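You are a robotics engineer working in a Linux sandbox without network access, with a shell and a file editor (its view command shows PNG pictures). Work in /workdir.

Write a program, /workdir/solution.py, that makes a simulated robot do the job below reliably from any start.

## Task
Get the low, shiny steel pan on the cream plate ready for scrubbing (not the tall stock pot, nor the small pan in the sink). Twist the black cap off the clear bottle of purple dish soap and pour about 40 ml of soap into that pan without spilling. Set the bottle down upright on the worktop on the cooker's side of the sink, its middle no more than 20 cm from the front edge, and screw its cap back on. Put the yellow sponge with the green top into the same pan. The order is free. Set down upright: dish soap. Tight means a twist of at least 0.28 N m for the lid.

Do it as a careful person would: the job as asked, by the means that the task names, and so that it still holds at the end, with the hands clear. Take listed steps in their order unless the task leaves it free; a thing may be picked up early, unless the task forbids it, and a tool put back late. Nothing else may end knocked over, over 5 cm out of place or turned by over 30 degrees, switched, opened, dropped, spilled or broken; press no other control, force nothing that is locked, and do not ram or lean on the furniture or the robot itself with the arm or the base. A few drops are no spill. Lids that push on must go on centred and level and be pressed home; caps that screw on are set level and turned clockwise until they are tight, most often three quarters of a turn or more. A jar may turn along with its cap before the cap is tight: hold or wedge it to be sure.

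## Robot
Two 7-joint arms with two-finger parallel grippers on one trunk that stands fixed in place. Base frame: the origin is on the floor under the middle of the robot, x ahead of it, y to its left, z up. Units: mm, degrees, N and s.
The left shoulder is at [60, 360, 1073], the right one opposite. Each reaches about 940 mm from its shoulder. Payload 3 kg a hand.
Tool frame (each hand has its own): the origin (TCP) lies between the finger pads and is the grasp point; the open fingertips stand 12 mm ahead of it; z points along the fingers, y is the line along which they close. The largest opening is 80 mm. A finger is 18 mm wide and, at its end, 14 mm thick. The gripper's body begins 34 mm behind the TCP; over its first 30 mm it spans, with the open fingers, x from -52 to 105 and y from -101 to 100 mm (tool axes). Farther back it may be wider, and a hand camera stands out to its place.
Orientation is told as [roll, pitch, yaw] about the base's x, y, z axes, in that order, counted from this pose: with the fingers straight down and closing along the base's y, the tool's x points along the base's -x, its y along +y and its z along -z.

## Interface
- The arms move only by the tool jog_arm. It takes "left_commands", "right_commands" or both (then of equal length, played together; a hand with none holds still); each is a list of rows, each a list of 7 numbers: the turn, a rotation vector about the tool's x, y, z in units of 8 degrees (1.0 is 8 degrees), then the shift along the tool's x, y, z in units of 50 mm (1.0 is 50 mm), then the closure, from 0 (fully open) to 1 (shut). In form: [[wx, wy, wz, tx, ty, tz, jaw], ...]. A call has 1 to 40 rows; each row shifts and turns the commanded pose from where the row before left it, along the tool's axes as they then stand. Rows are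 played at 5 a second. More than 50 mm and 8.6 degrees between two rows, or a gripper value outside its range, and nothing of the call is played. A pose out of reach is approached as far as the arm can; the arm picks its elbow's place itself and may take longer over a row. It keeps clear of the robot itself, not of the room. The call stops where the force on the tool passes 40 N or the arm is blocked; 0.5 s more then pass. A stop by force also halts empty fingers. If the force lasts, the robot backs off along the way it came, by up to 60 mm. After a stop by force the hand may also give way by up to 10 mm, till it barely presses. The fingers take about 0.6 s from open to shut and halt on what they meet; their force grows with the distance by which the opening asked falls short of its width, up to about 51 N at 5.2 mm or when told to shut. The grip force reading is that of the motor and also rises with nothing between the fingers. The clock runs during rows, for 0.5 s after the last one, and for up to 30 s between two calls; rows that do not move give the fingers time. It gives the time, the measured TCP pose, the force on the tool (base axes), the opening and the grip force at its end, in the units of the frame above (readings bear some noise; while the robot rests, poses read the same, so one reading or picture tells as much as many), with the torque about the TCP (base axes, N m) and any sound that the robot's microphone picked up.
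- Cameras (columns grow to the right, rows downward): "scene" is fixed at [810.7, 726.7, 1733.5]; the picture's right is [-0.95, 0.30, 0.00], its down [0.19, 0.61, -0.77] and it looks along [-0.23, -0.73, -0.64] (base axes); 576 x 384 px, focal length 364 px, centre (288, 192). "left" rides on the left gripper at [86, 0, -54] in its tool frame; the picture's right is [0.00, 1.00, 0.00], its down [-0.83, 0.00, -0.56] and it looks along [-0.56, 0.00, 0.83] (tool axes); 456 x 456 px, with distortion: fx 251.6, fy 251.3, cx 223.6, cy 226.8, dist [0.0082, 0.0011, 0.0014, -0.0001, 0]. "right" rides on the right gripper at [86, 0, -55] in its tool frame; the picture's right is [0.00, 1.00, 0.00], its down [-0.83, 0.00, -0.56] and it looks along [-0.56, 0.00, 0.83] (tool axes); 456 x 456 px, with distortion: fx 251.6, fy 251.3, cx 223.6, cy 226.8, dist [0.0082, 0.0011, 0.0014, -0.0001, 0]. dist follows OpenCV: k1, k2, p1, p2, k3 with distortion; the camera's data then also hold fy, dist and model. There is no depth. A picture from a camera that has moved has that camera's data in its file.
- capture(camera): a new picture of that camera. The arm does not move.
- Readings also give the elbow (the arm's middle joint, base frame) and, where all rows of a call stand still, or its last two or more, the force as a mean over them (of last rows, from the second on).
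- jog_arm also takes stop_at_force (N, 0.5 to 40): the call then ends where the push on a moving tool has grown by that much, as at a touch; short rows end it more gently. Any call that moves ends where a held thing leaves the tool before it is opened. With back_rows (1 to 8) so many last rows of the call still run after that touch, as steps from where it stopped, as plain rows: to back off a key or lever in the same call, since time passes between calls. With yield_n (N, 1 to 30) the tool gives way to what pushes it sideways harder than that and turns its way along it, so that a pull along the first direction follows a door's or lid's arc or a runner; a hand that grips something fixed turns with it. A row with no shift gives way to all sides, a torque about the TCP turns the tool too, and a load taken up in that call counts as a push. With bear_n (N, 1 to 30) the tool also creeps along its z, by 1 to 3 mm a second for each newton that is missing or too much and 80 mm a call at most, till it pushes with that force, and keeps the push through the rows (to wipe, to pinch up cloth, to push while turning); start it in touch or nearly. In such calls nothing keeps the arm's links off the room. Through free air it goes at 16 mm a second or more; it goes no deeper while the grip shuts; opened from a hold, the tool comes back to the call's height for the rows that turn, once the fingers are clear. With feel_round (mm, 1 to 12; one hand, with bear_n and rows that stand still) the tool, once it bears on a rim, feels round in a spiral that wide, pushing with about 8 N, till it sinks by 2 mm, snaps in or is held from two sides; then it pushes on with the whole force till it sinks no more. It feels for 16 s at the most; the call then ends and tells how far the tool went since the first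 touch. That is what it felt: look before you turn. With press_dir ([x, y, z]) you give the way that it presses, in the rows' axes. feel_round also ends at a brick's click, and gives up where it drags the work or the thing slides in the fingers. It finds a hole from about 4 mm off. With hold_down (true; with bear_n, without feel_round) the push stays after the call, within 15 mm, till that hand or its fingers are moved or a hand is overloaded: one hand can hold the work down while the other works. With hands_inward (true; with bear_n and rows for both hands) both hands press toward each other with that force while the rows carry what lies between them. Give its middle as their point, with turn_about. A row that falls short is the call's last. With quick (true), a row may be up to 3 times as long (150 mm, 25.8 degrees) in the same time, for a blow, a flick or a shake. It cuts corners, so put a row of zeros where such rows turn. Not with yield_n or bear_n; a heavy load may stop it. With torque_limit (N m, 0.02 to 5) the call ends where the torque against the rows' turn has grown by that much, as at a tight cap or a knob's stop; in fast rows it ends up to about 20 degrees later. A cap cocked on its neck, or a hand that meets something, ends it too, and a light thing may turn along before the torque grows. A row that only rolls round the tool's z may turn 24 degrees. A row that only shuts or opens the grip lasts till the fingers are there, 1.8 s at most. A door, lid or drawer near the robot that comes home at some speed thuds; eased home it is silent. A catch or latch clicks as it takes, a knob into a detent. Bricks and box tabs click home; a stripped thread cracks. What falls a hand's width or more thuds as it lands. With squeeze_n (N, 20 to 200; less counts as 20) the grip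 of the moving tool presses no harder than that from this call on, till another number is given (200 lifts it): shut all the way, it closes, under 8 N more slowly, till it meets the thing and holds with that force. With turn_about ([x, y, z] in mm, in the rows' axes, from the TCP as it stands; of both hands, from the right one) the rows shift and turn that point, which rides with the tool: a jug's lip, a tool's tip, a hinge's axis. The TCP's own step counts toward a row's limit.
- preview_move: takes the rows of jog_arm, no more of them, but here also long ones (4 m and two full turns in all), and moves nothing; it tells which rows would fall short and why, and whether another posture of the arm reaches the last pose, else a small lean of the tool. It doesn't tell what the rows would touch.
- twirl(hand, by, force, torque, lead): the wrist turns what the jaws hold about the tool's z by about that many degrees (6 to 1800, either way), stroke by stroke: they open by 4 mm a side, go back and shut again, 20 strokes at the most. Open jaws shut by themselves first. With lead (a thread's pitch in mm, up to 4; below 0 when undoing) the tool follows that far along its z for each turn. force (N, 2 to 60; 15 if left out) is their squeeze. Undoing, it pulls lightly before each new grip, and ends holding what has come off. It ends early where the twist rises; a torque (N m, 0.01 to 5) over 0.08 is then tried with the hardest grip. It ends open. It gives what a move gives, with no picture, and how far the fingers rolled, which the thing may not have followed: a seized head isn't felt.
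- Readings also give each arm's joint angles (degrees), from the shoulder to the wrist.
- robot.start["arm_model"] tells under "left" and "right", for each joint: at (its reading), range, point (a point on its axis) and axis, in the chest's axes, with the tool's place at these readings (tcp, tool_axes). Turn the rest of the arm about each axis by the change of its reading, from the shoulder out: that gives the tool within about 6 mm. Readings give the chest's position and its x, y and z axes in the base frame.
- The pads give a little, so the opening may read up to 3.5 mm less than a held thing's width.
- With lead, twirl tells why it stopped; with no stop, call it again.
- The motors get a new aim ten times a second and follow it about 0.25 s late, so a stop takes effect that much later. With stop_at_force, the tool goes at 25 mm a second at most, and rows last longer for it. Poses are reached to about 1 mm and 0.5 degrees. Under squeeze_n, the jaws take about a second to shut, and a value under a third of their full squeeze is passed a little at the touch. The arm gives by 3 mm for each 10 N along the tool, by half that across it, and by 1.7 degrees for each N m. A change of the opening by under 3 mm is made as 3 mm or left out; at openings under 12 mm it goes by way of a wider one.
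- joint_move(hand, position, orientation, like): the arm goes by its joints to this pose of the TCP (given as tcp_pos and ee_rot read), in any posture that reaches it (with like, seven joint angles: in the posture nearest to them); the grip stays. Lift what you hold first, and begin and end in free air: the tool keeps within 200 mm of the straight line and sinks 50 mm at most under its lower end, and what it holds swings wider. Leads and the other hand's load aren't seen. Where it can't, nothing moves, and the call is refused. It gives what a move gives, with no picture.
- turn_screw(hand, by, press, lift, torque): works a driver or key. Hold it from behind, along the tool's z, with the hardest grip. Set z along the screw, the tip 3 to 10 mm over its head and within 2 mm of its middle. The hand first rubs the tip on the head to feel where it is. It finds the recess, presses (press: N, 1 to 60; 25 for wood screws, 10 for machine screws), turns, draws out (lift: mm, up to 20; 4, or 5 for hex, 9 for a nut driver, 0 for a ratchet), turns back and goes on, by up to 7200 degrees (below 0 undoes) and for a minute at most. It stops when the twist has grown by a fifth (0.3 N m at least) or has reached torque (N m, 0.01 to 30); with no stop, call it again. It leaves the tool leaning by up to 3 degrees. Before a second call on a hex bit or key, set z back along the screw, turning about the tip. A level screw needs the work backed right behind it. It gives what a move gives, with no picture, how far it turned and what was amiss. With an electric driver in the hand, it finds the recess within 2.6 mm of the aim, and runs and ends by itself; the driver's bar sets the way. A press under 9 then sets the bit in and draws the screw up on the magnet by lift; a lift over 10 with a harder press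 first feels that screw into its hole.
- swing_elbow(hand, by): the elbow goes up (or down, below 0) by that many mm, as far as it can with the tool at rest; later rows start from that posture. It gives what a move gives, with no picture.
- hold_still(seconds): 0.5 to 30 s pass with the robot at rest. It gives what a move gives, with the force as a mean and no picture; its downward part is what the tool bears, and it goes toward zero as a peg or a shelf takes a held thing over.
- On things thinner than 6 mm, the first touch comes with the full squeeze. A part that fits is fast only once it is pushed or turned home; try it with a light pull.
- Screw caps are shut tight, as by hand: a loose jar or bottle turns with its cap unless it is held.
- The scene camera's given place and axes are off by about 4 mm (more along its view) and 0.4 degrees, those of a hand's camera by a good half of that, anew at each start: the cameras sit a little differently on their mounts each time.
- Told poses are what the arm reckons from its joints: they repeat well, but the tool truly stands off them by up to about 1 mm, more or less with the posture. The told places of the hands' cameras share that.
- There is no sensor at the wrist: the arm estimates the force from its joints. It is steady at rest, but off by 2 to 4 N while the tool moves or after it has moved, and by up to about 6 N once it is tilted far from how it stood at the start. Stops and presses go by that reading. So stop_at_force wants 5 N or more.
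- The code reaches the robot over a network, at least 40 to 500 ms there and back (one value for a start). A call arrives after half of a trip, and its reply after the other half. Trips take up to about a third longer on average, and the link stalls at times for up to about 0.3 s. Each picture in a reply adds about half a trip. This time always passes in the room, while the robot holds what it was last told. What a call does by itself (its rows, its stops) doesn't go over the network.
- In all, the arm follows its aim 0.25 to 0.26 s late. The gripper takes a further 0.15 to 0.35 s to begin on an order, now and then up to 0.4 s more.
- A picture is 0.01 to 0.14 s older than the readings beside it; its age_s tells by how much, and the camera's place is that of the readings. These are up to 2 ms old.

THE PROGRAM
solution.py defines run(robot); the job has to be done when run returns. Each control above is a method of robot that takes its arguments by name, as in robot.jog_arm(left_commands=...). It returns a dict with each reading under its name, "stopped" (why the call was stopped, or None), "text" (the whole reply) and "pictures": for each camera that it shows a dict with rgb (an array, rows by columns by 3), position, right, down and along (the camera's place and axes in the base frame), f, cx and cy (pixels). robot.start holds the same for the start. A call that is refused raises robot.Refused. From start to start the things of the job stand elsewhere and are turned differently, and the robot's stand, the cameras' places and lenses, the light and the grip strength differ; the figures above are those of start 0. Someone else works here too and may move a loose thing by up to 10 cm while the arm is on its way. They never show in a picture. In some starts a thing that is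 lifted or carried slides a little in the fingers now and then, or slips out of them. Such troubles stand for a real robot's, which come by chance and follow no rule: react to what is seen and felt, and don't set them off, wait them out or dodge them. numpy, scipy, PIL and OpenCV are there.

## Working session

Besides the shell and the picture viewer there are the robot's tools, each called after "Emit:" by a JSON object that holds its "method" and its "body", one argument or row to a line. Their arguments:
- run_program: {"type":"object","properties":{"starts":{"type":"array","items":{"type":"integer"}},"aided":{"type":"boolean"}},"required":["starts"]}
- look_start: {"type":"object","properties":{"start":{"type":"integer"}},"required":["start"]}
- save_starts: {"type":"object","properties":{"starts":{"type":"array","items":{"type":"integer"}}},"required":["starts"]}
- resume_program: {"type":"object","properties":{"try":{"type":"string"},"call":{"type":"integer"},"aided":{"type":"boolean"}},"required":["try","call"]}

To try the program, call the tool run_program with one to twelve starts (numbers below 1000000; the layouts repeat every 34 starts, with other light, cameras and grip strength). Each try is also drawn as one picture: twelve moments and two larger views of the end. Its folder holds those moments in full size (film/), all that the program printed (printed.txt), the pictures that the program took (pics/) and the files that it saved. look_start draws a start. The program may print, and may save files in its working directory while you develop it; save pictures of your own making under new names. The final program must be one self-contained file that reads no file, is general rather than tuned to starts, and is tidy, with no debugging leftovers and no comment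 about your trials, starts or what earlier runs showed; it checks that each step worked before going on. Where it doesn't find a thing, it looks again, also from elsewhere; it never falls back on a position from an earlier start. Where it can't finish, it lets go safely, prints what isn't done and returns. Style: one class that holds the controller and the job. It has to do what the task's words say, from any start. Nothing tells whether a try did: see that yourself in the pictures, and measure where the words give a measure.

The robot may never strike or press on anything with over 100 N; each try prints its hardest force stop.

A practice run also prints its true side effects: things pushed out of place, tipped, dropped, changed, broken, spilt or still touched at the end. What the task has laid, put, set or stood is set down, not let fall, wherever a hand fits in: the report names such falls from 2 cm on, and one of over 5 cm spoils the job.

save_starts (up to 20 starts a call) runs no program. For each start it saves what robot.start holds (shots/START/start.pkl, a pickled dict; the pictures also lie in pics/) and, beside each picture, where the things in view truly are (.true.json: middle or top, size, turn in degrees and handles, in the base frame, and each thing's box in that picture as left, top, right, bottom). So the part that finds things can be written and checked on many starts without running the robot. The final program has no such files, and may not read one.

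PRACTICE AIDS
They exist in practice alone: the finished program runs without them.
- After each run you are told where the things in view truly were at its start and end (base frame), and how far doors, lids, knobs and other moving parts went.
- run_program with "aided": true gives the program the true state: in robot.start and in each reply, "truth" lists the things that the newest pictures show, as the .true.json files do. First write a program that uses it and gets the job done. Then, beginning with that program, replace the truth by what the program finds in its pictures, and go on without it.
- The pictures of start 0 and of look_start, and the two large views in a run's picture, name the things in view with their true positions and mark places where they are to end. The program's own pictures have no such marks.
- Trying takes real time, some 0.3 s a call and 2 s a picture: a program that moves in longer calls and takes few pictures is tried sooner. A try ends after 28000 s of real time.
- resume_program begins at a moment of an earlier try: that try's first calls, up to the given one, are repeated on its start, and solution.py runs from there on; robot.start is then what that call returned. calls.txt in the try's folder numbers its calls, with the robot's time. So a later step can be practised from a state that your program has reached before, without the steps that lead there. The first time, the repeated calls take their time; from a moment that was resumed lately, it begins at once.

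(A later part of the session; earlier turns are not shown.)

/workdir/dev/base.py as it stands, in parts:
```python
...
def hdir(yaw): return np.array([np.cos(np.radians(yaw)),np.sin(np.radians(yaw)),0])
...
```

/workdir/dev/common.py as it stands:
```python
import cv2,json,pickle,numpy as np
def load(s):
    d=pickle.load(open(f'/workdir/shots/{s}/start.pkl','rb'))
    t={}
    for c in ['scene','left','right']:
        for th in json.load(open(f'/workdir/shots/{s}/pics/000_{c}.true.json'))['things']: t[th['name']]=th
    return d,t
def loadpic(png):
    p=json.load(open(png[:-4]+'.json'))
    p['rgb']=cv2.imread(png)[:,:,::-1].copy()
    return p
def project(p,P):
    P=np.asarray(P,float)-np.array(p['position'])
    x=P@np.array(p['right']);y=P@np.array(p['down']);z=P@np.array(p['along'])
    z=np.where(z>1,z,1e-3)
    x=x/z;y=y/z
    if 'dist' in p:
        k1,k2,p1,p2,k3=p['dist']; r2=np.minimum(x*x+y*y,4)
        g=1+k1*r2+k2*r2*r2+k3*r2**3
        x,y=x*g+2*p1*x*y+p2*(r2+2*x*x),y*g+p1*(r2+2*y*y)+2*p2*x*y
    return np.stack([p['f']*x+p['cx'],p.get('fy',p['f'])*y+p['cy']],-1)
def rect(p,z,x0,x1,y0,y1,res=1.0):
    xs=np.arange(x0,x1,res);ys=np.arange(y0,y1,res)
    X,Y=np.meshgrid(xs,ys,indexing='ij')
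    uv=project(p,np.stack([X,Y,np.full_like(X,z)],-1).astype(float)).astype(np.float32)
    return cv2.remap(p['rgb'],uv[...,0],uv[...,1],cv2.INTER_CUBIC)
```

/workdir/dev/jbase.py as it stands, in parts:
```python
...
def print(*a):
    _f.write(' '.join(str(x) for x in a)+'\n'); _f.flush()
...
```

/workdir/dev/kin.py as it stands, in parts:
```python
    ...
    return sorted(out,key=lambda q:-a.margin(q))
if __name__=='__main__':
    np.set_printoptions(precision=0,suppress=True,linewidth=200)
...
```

```bash
cd /workdir/runs; for d in 009*; do echo == $d; grep -E '<|!|^[0-9]' $d/log.txt | cut -c1-150; done
```

```text
== 009_start1
   <10 capture t=9.2> lid in right: [ 0.56 -0.22 -0.2 ] open 33.0 gf 39.7 tilt 0 z 1190.0
   <21 capture t=24.6> dish s in left: [-6.1   0.07 16.57] open 59.1 gf 40.1 tilt 0 z 1051.0
   ! 23 twirl it has come off its thread and is still held None
   <24 jog_arm t=58.6> lid in right: [ 0.21 -0.82  1.41] open 33.0 gf 39.9 tilt 0 z 1234.0
   <34 capture t=71.4> lid in right: [-0.73  0.78  1.19] open 33.0 gf 40.3 tilt 42 z 1034.0
   <71 jog_arm t=188.0> dish s in left: [-7.09  0.59 16.5 ] open 72.0 gf 0.0 tilt 0 z 1051.0
   ! 76 jog_arm stopped in row 16 (right hand): the force on the tool changed by as much as was asked; the None
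   ! 77 twirl the twist at the wrist rose to the torque asked for None
1001.3393433094025 233.7
== 009_start14
   <10 capture t=9.4> lid in right: [ 0.77 -0.13 -0.9 ] open 33.1 gf 54.5 tilt 0 z 1190.0
   <21 capture t=26.0> dish s in left: [-7.69 -0.91 15.81] open 59.3 gf 53.8 tilt 0 z 1052.0
   ! 23 twirl it has come off its thread and is still held None
   <24 jog_arm t=61.0> lid in right: [-0.18  0.25  2.1 ] open 33.1 gf 53.5 tilt 1 z 1234.0
   <37 capture t=80.5> dish s in left: [-5.77 -0.78 15.92] open 59.3 gf 53.4 tilt 94 z 1075.0
   <42 jog_arm t=94.2> dish s in left: [-7.37 -0.11 16.84] open 59.3 gf 53.5 tilt 0 z 1082.0
   <71 jog_arm t=192.4> dish s in left: [-6.4  -0.23 16.81] open 71.8 gf 0.0 tilt 0 z 1051.0
   ! 76 jog_arm stopped in row 16 (right hand): the force on the tool changed by as much as was asked; the None
   ! 77 twirl the twist at the wrist rose to the torque asked for None
1062.5058619976044 239.0
== 009_start2
   <10 capture t=11.5> lid in right: [-1.03 -0.34  0.2 ] open 33.0 gf 51.9 tilt 0 z 1190.0
   <21 capture t=27.2> dish s in left: [-6.09 -0.37 16.28] open 59.0 gf 52.4 tilt 0 z 1051.0
   ! 23 twirl it has come off its thread and is still held None
   <29 jog_arm t=67.4> lid in right: [ 0.43 -0.25  1.9 ] open 33.0 gf 51.5 tilt 0 z 1247.0
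   <71 jog_arm t=189.3> dish s in left: [-6.08 -0.47 16.25] open 71.7 gf 0.0 tilt 0 z 1051.0
   ! 76 jog_arm stopped in row 16 (right hand): the force on the tool changed by as much as was asked; the None
   ! 77 twirl the twist at the wrist rose to the torque asked for None
1081.6072549819946 226.3
== 009_start3
   <10 capture t=10.0> lid in right: [ 0.55 -0.31 -0.3 ] open 33.1 gf 50.2 tilt 0 z 1190.0
   <21 capture t=24.8> dish s in left: [-7.2  -0.03 16.35] open 59.0 gf 50.2 tilt 0 z 1052.0
   ! 23 twirl it has come off its thread and is still held None
   <24 jog_arm t=59.2> lid in right: [-0.54  0.43  2.09] open 33.1 gf 49.9 tilt 0 z 1234.0
   <71 jog_arm t=189.7> dish s in left: [-6.5  -0.97 15.99] open 71.6 gf 0.1 tilt 0 z 1051.0
   ! 76 jog_arm stopped in row 16 (right hand): the force on the tool changed by as much as was asked; the None
   ! 77 twirl the twist at the wrist rose to the torque asked for None
1134.353452205658 226.5
== 009_start34
   <10 capture t=8.8> lid in right: [-0.3  0.4  1.3] open 33.0 gf 44.2 tilt 0 z 1189.0
   <21 capture t=23.3> dish s in left: [-7.1   0.37 16.23] open 59.0 gf 44.0 tilt 0 z 1052.0
   ! 23 twirl it has come off its thread and is still held None
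   <69 jog_arm t=185.9> dish s in left: [-5.9   0.31 22.95] open 56.8 gf 43.9 tilt 2 z 1081.0
   <71 jog_arm t=189.2> dish s in left: [-4.24 -0.43 17.69] open 71.8 gf 0.0 tilt 0 z 1051.0
   ! 76 jog_arm stopped in row 17 (right hand): the force on the tool changed by as much as was asked; the None
   ! 77 twirl the twist at the wrist rose to the torque asked for None
1263.8887555599213 226.1
== 009_start4
   <10 capture t=10.4> lid in right: [-0.19  0.7  -0.2 ] open 33.0 gf 43.8 tilt 0 z 1190.0
   <11 jog_arm t=13.7> lid in right: [ 0.11 -0.8   0.  ] open 33.0 gf 44.2 tilt 1 z 1205.0
   <21 capture t=27.3> dish s in left: [-7.    1.17 16.88] open 58.7 gf 43.7 tilt 0 z 1052.0
   ! 23 twirl it has come off its thread and is still held None
   <24 jog_arm t=61.2> lid in right: [-0.53 -0.14  2.  ] open 33.0 gf 44.2 tilt 0 z 1234.0
   <35 jog_arm t=79.1> dish s in left: [-6.41 -0.81 17.63] open 58.7 gf 43.8 tilt 88 z 1076.0
   <42 jog_arm t=94.7> dish s in left: [-7.18  0.85 17.25] open 58.7 gf 43.5 tilt 1 z 1082.0
   <46 jog_arm t=114.8> dish s in left: [-6.3  -0.9  17.12] open 58.7 gf 43.8 tilt 88 z 1076.0
   <64 jog_arm t=167.6> dish s in left: [-7.09  0.78 17.82] open 58.5 gf 43.1 tilt 1 z 1082.0
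   <71 jog_arm t=191.5> dish s in left: [-5.9   0.11 16.59] open 72.5 gf 0.0 tilt 0 z 1051.0
   ! 76 jog_arm stopped in row 16 (right hand): the force on the tool changed by as much as was asked; the None
   ! 77 twirl the twist at the wrist rose to the torque asked for None
1109.0499520301819 237.5
== 009_start5
   <10 capture t=11.3> lid in right: [0.4 0.1 0.1] open 33.0 gf 41.8 tilt 0 z 1190.0
   <21 capture t=27.9> dish s in left: [-6.6  -0.09 16.86] open 58.7 gf 42.2 tilt 0 z 1052.0
   ! 23 twirl it has come off its thread and is still held None
   <24 jog_arm t=62.6> lid in right: [ 0.63 -0.59  2.3 ] open 33.0 gf 41.9 tilt 0 z 1235.0
   <71 jog_arm t=201.8> dish s in left: [-4.78  0.34 17.48] open 71.5 gf 0.0 tilt 0 z 1051.0
   <74 jog_arm t=207.1> lid in right: [0.77 0.94 2.9 ] open 33.0 gf 42.6 tilt 1 z 1236.0
   ! 76 jog_arm stopped in row 16 (right hand): the force on the tool changed by as much as was asked; the None
   ! 77 twirl the twist at the wrist rose to the torque asked for None
1213.7036242485046 251.6
== 009_start8
   <10 capture t=10.0> lid in right: [-0.   0.4  0. ] open 32.9 gf 43.2 tilt 0 z 1190.0
   <21 capture t=26.1> dish s in left: [-7.3  -0.14 16.64] open 58.8 gf 42.7 tilt 0 z 1052.0
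   ! 23 twirl it has come off its thread and is still held None
   <24 jog_arm t=60.0> lid in right: [ 0.22 -0.47  3.  ] open 33.2 gf 42.9 tilt 1 z 1234.0
   <25 jog_arm t=62.7> lid in right: [0.95 1.2  3.1 ] open 33.2 gf 43.0 tilt 1 z 1234.0
   <34 capture t=73.0> lid in right: [-0.82  0.99  2.88] open 33.2 gf 43.3 tilt 42 z 1033.0
   <71 jog_arm t=192.6> dish s in left: [-5.6  -0.8  16.46] open 71.8 gf 0.1 tilt 0 z 1051.0
   ! 76 jog_arm stopped in row 17 (right hand): the force on the tool changed by as much as was asked; the None
   <76 jog_arm t=202.3> lid in right: [0.96 0.66 2.  ] open 32.9 gf 42.8 tilt 0 z 1193.0
   ! 77 twirl the twist at the wrist rose to the torque asked for None
1187.722948551178 230.3
```

```bash
cd /workdir/dev; cat > pv.py <<'E'
import sys,pickle,cv2,numpy as np,os
def sheet(ims,names,cols,out,scale=1):
    ims=[cv2.resize(np.ascontiguousarray(i),None,fx=scale,fy=scale,interpolation=cv2.INTER_CUBIC if scale>1 else cv2.INTER_AREA) for i in ims]
    h=max(i.shape[0] for i in ims);w=max(i.shape[1] for i in ims)
    M=np.zeros(((len(ims)+cols-1)//cols*h,cols*w,3),np.uint8)
    for k,i in enumerate(ims):
        if i.ndim==2:i=np.dstack([i]*3)
        M[k//cols*h:k//cols*h+i.shape[0],k%cols*w:k%cols*w+i.shape[1]]=i[:,:,::-1]
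        cv2.putText(M,str(names[k]),(k%cols*w+3,k//cols*h+14),0,0.45,(0,255,255),1)
    cv2.imwrite(out,M)
if __name__=='__main__':
    fs=sys.argv[3:]
    sheet([pickle.load(open(f,'rb'))['pic']['rgb'][:456,:456] for f in fs],[f.split('start')[-1][:-4] for f in fs],int(sys.argv[1]),'/workdir/dev/m1.png',float(sys.argv[2]))
E
d=../runs/009_start4; ls $d/*.pkl | xargs -n1 basename | tr '\n' ' '; python3 pv.py 5 0.8 $(ls $d/*.pkl | grep -v -E "scene|left_poured9[48]|pour9[46]|left_lev0|cap1")
```

```text
c001_left_survey.pkl c002_right_cap0.pkl c003_right_cap1.pkl c004_right_capheld.pkl c005_right_placed.pkl c006_left_pregrasp.pkl c007_left_grasp.pkl c008_right_neck.pkl c009_left_open.pkl c010_right_lev0.pkl c011_left_lev0.pkl c012_right_pour94.pkl c013_right_poured94.pkl c014_left_poured94.pkl c015_scene_poured94.pkl c016_right_lev94a.pkl c017_right_lev94b.pkl c018_right_pour96.pkl c019_right_poured96.pkl c020_left_poured96.pkl c021_scene_poured96.pkl c022_right_lev96a.pkl c023_right_lev96b.pkl c024_right_pour98.pkl c025_right_poured98.pkl c026_left_poured98.pkl c027_scene_poured98.pkl c028_right_lev98a.pkl c029_right_lev98b.pkl c030_right_neck2.pkl 
```

View /workdir/dev/m1.png

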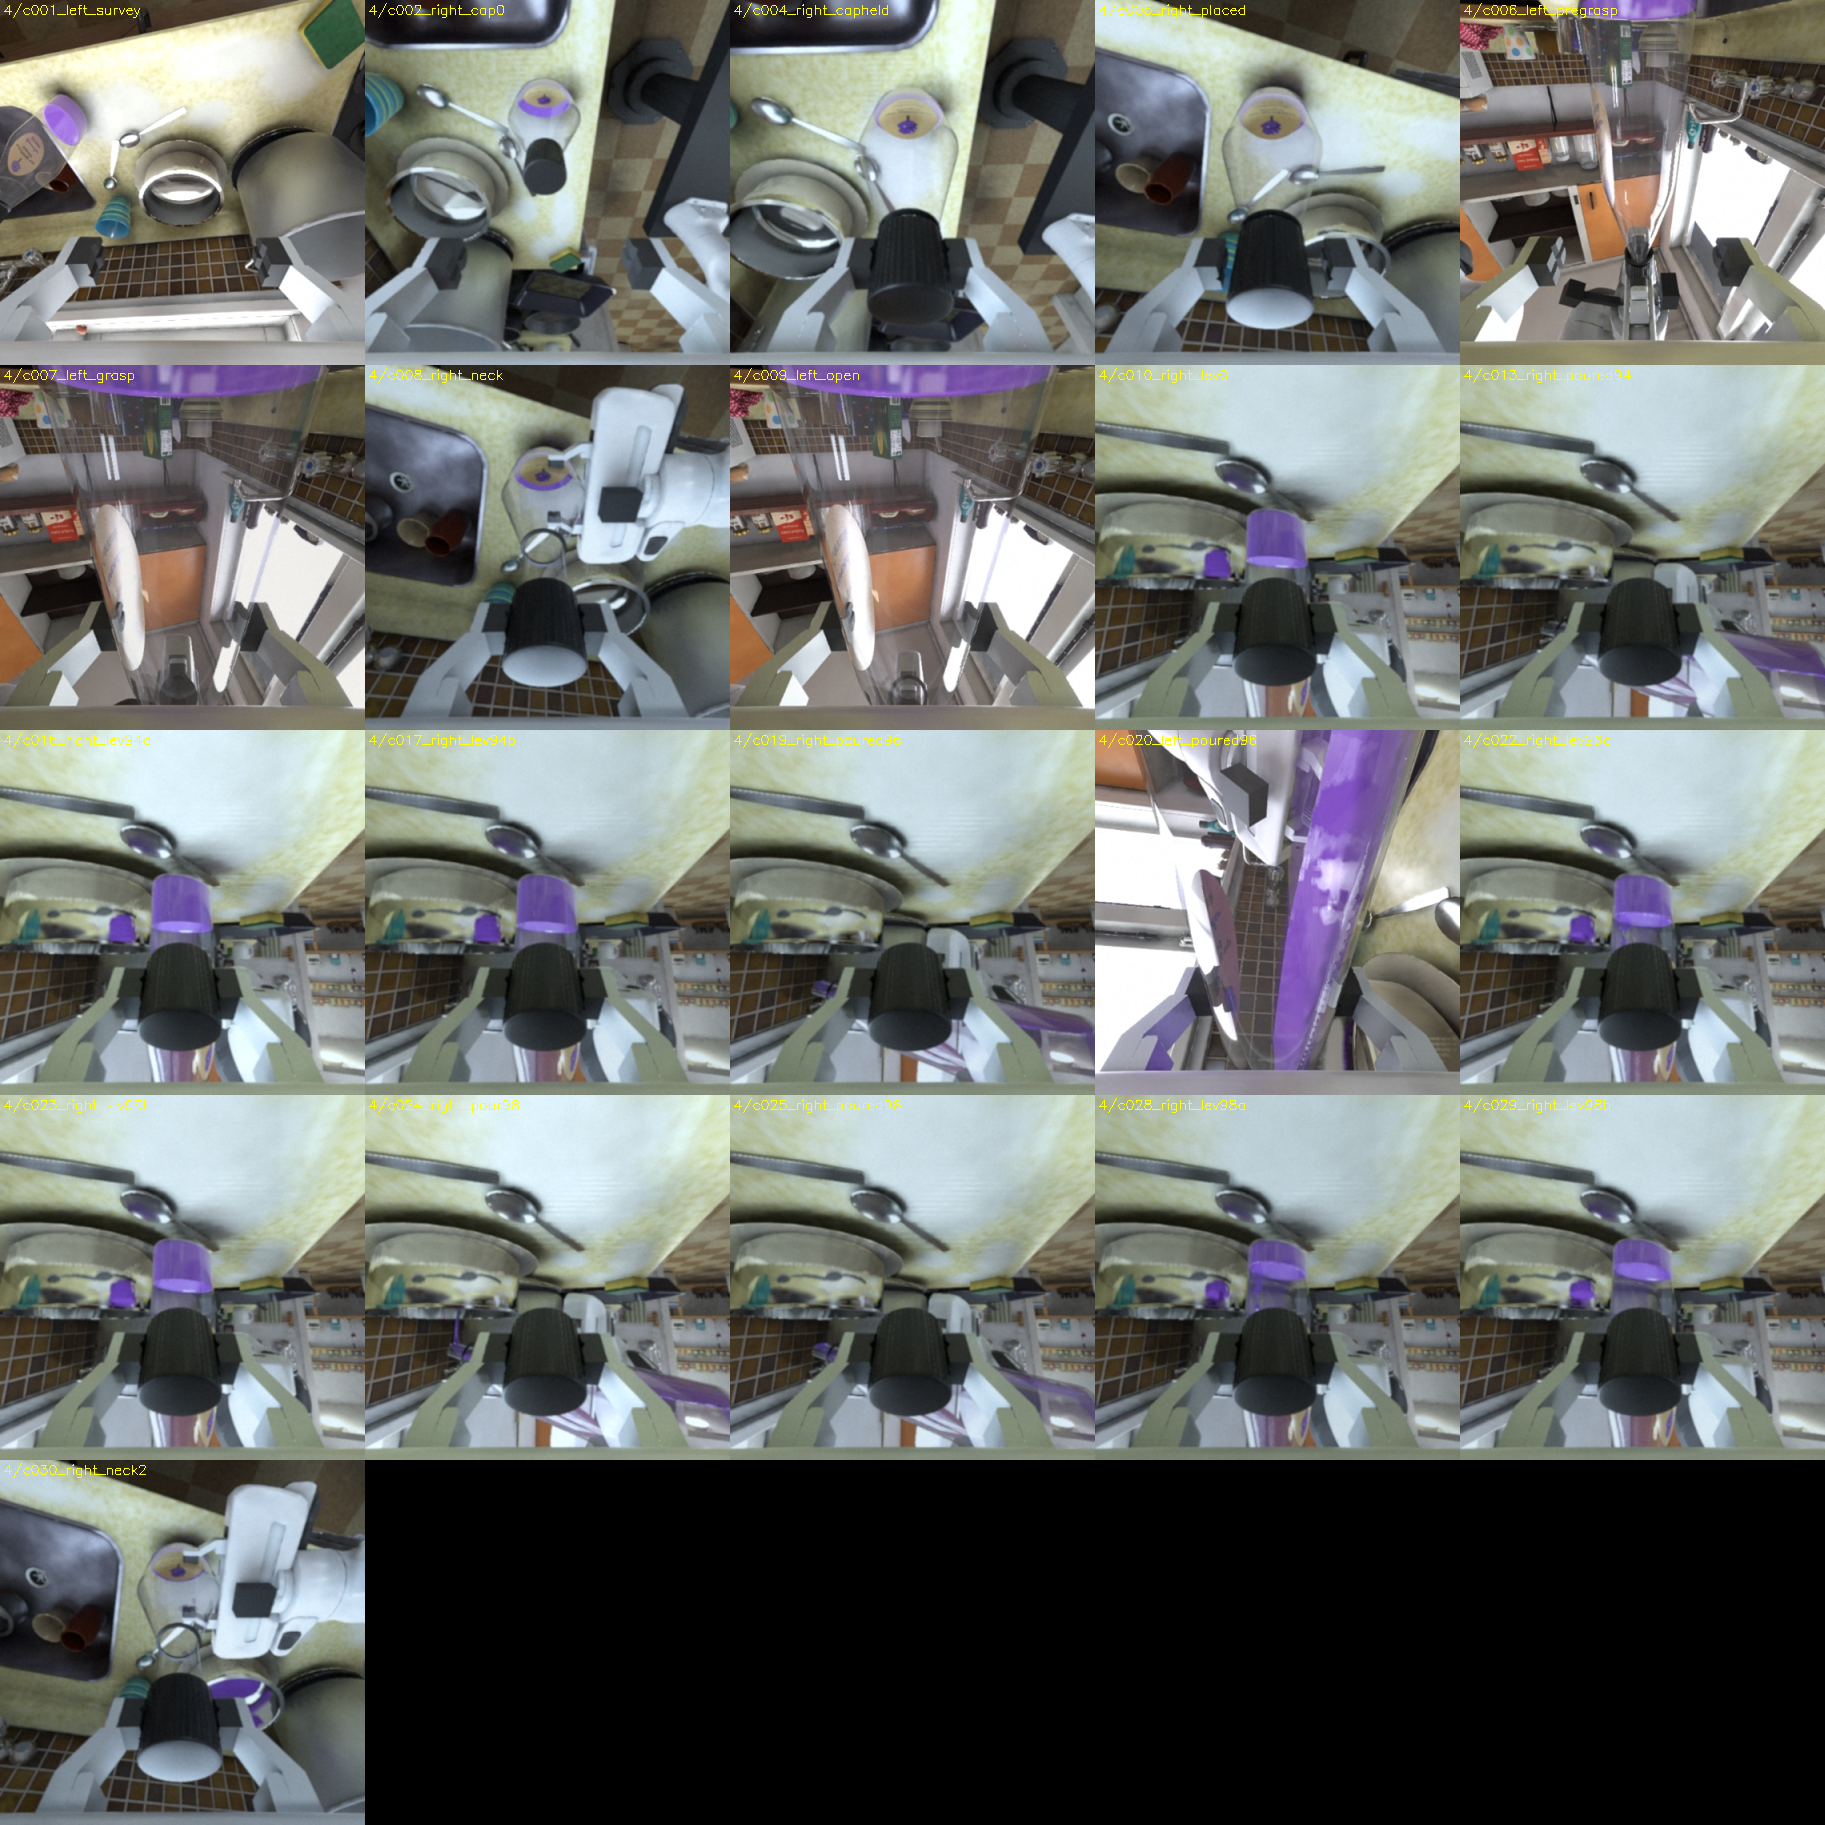

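```bash
cd /workdir/dev
python3 - <<'E'
import pickle,glob
from pv import *
ims=[];n=[]
for s in [1,2,14,34]:
    for t in ['lev0','lev96a','lev96b','lev98a','lev98b']:
        f=glob.glob(f'../runs/009_start{s}/c*_right_{t}.pkl')[0]
        ims.append(pickle.load(open(f,'rb'))['pic']['rgb'][160:280,165:290]);n.append(f'{s} {t}')
sheet(ims,n,5,'m1.png',3)
for f in sorted(glob.glob('../runs/009*/c002*')):
    d=pickle.load(open(f,'rb'));print(f,d['truth']['lid']['centre'],d['truth']['sponge']['centre'])
E
```

```text
../runs/009_start1/c002_right_cap0.pkl [622.0, -126.0, 1189.0] [563.0, 147.0, 916.0]
../runs/009_start14/c002_right_cap0.pkl [561.0, -146.0, 1189.0] [512.0, 72.0, 916.0]
../runs/009_start2/c002_right_cap0.pkl [663.0, -253.0, 1189.0] [588.0, 119.0, 916.0]
../runs/009_start3/c002_right_cap0.pkl [661.0, -173.0, 1189.0] [601.0, 45.0, 916.0]
../runs/009_start34/c002_right_cap0.pkl [580.0, -180.0, 1189.0] [503.0, 159.0, 916.0]
../runs/009_start4/c002_right_cap0.pkl [614.0, -132.0, 1189.0] [547.0, 396.0, 916.0]
../runs/009_start5/c002_right_cap0.pkl [630.0, -180.0, 1189.0] [546.0, 152.0, 916.0]
../runs/009_start8/c002_right_cap0.pkl [580.0, -230.0, 1189.0] [506.0, 16.0, 916.0]
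```

View /workdir/dev/m1.png

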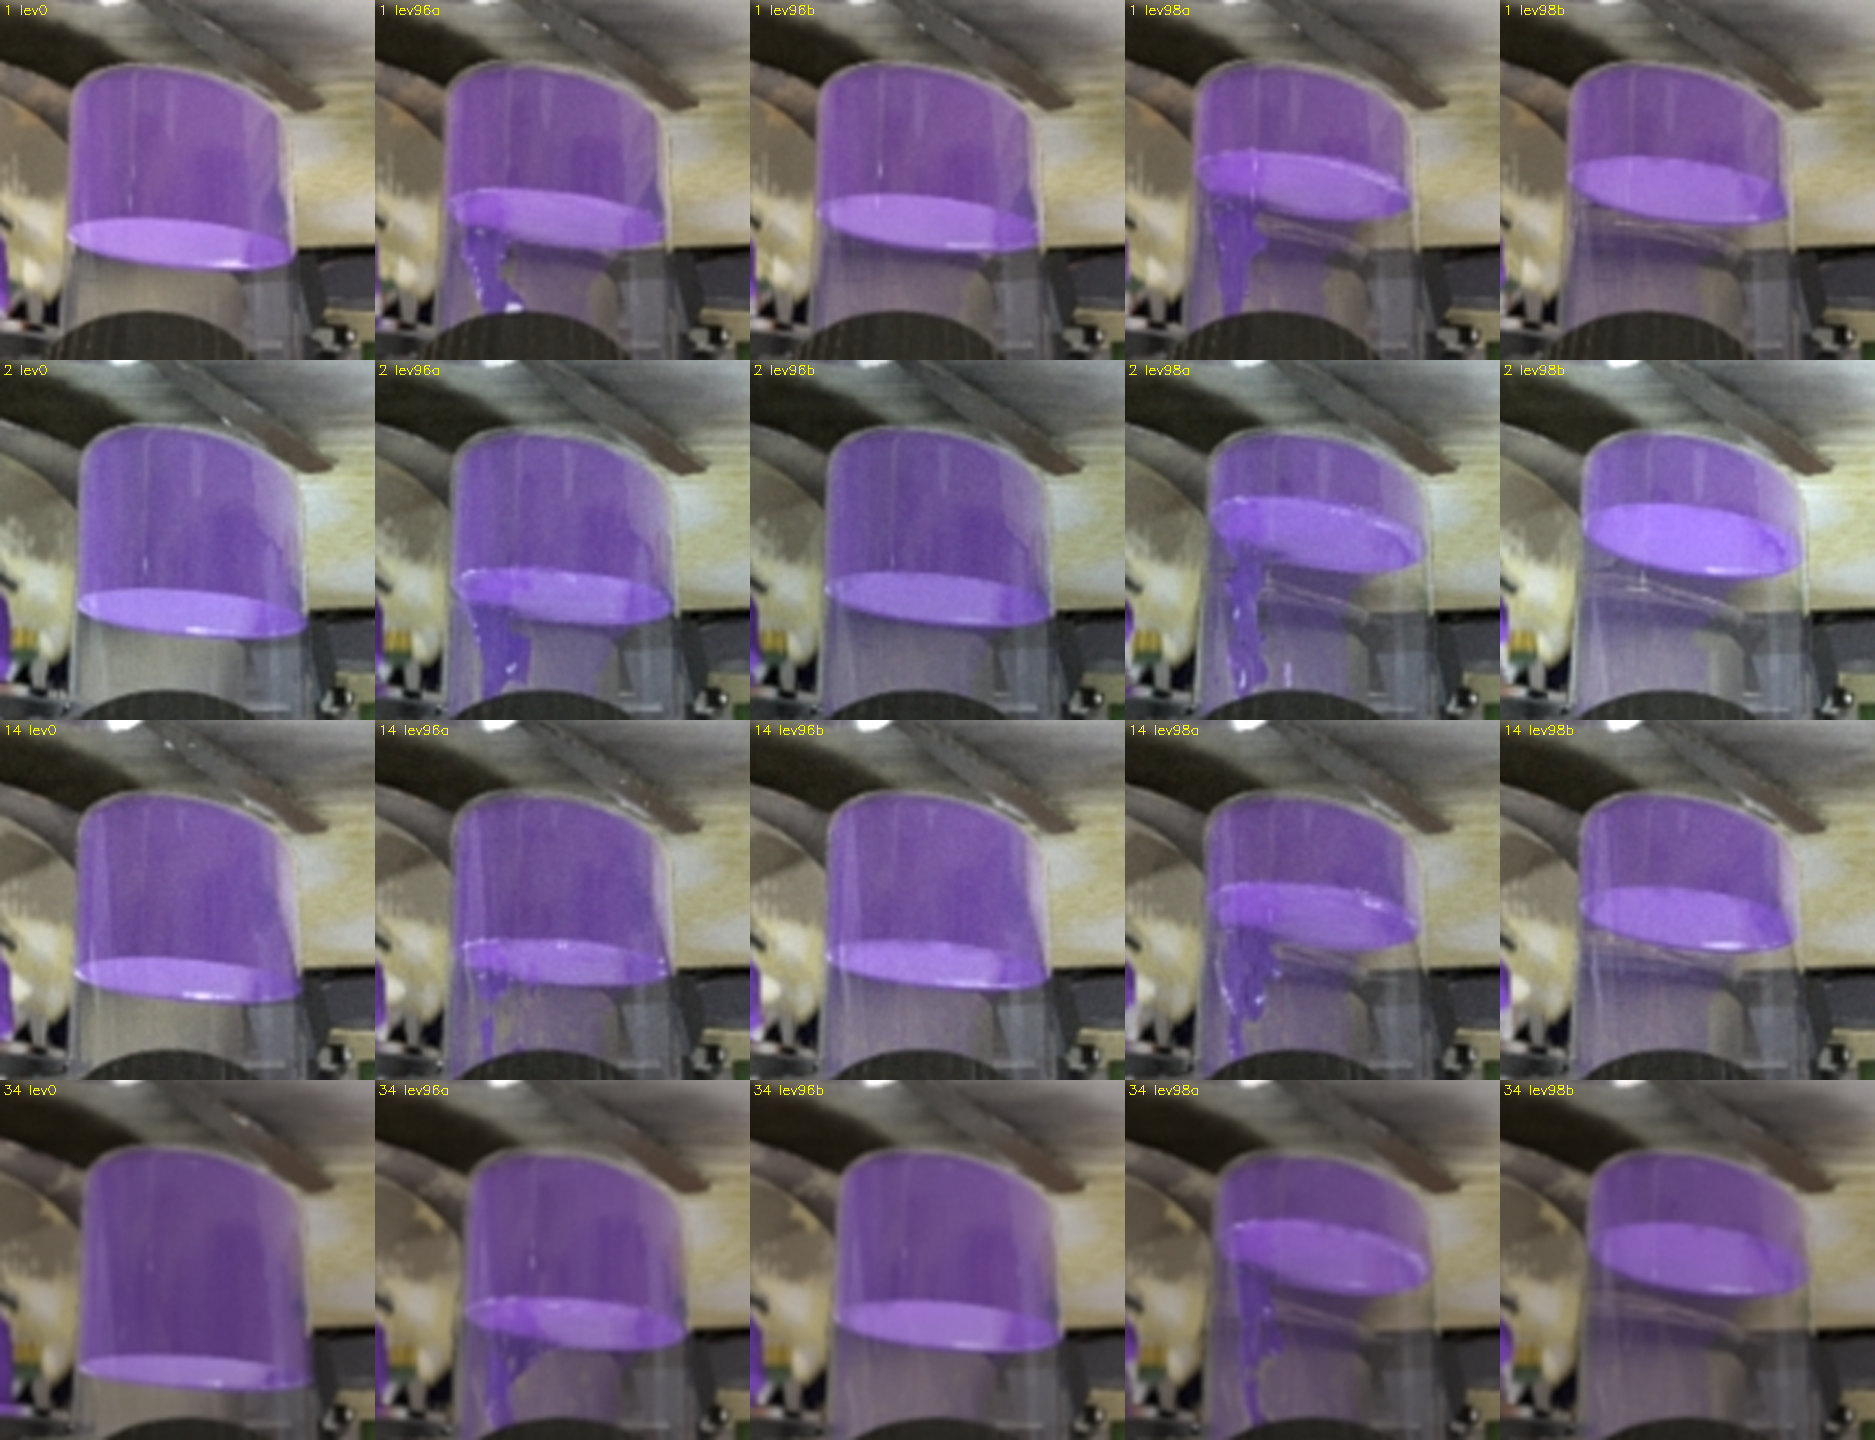

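```bash
cd /workdir; ls; ls dev; nproc; free -g
```

```text
dev
pics
runs
shots
solution.py
start0
base.py
c.png
common.py
crop.py
e1.py
e2.py
e3.py
e4.py
e5.py
e6.py
e7.py
jbase.py
kin.py
m1.png
m2.png
mont.py
pv.py
r.py
tab.py
2
               total        used        free      shared  buff/cache   available
Mem:               3           0           3           0           0           3
Swap:              0           0           0
```

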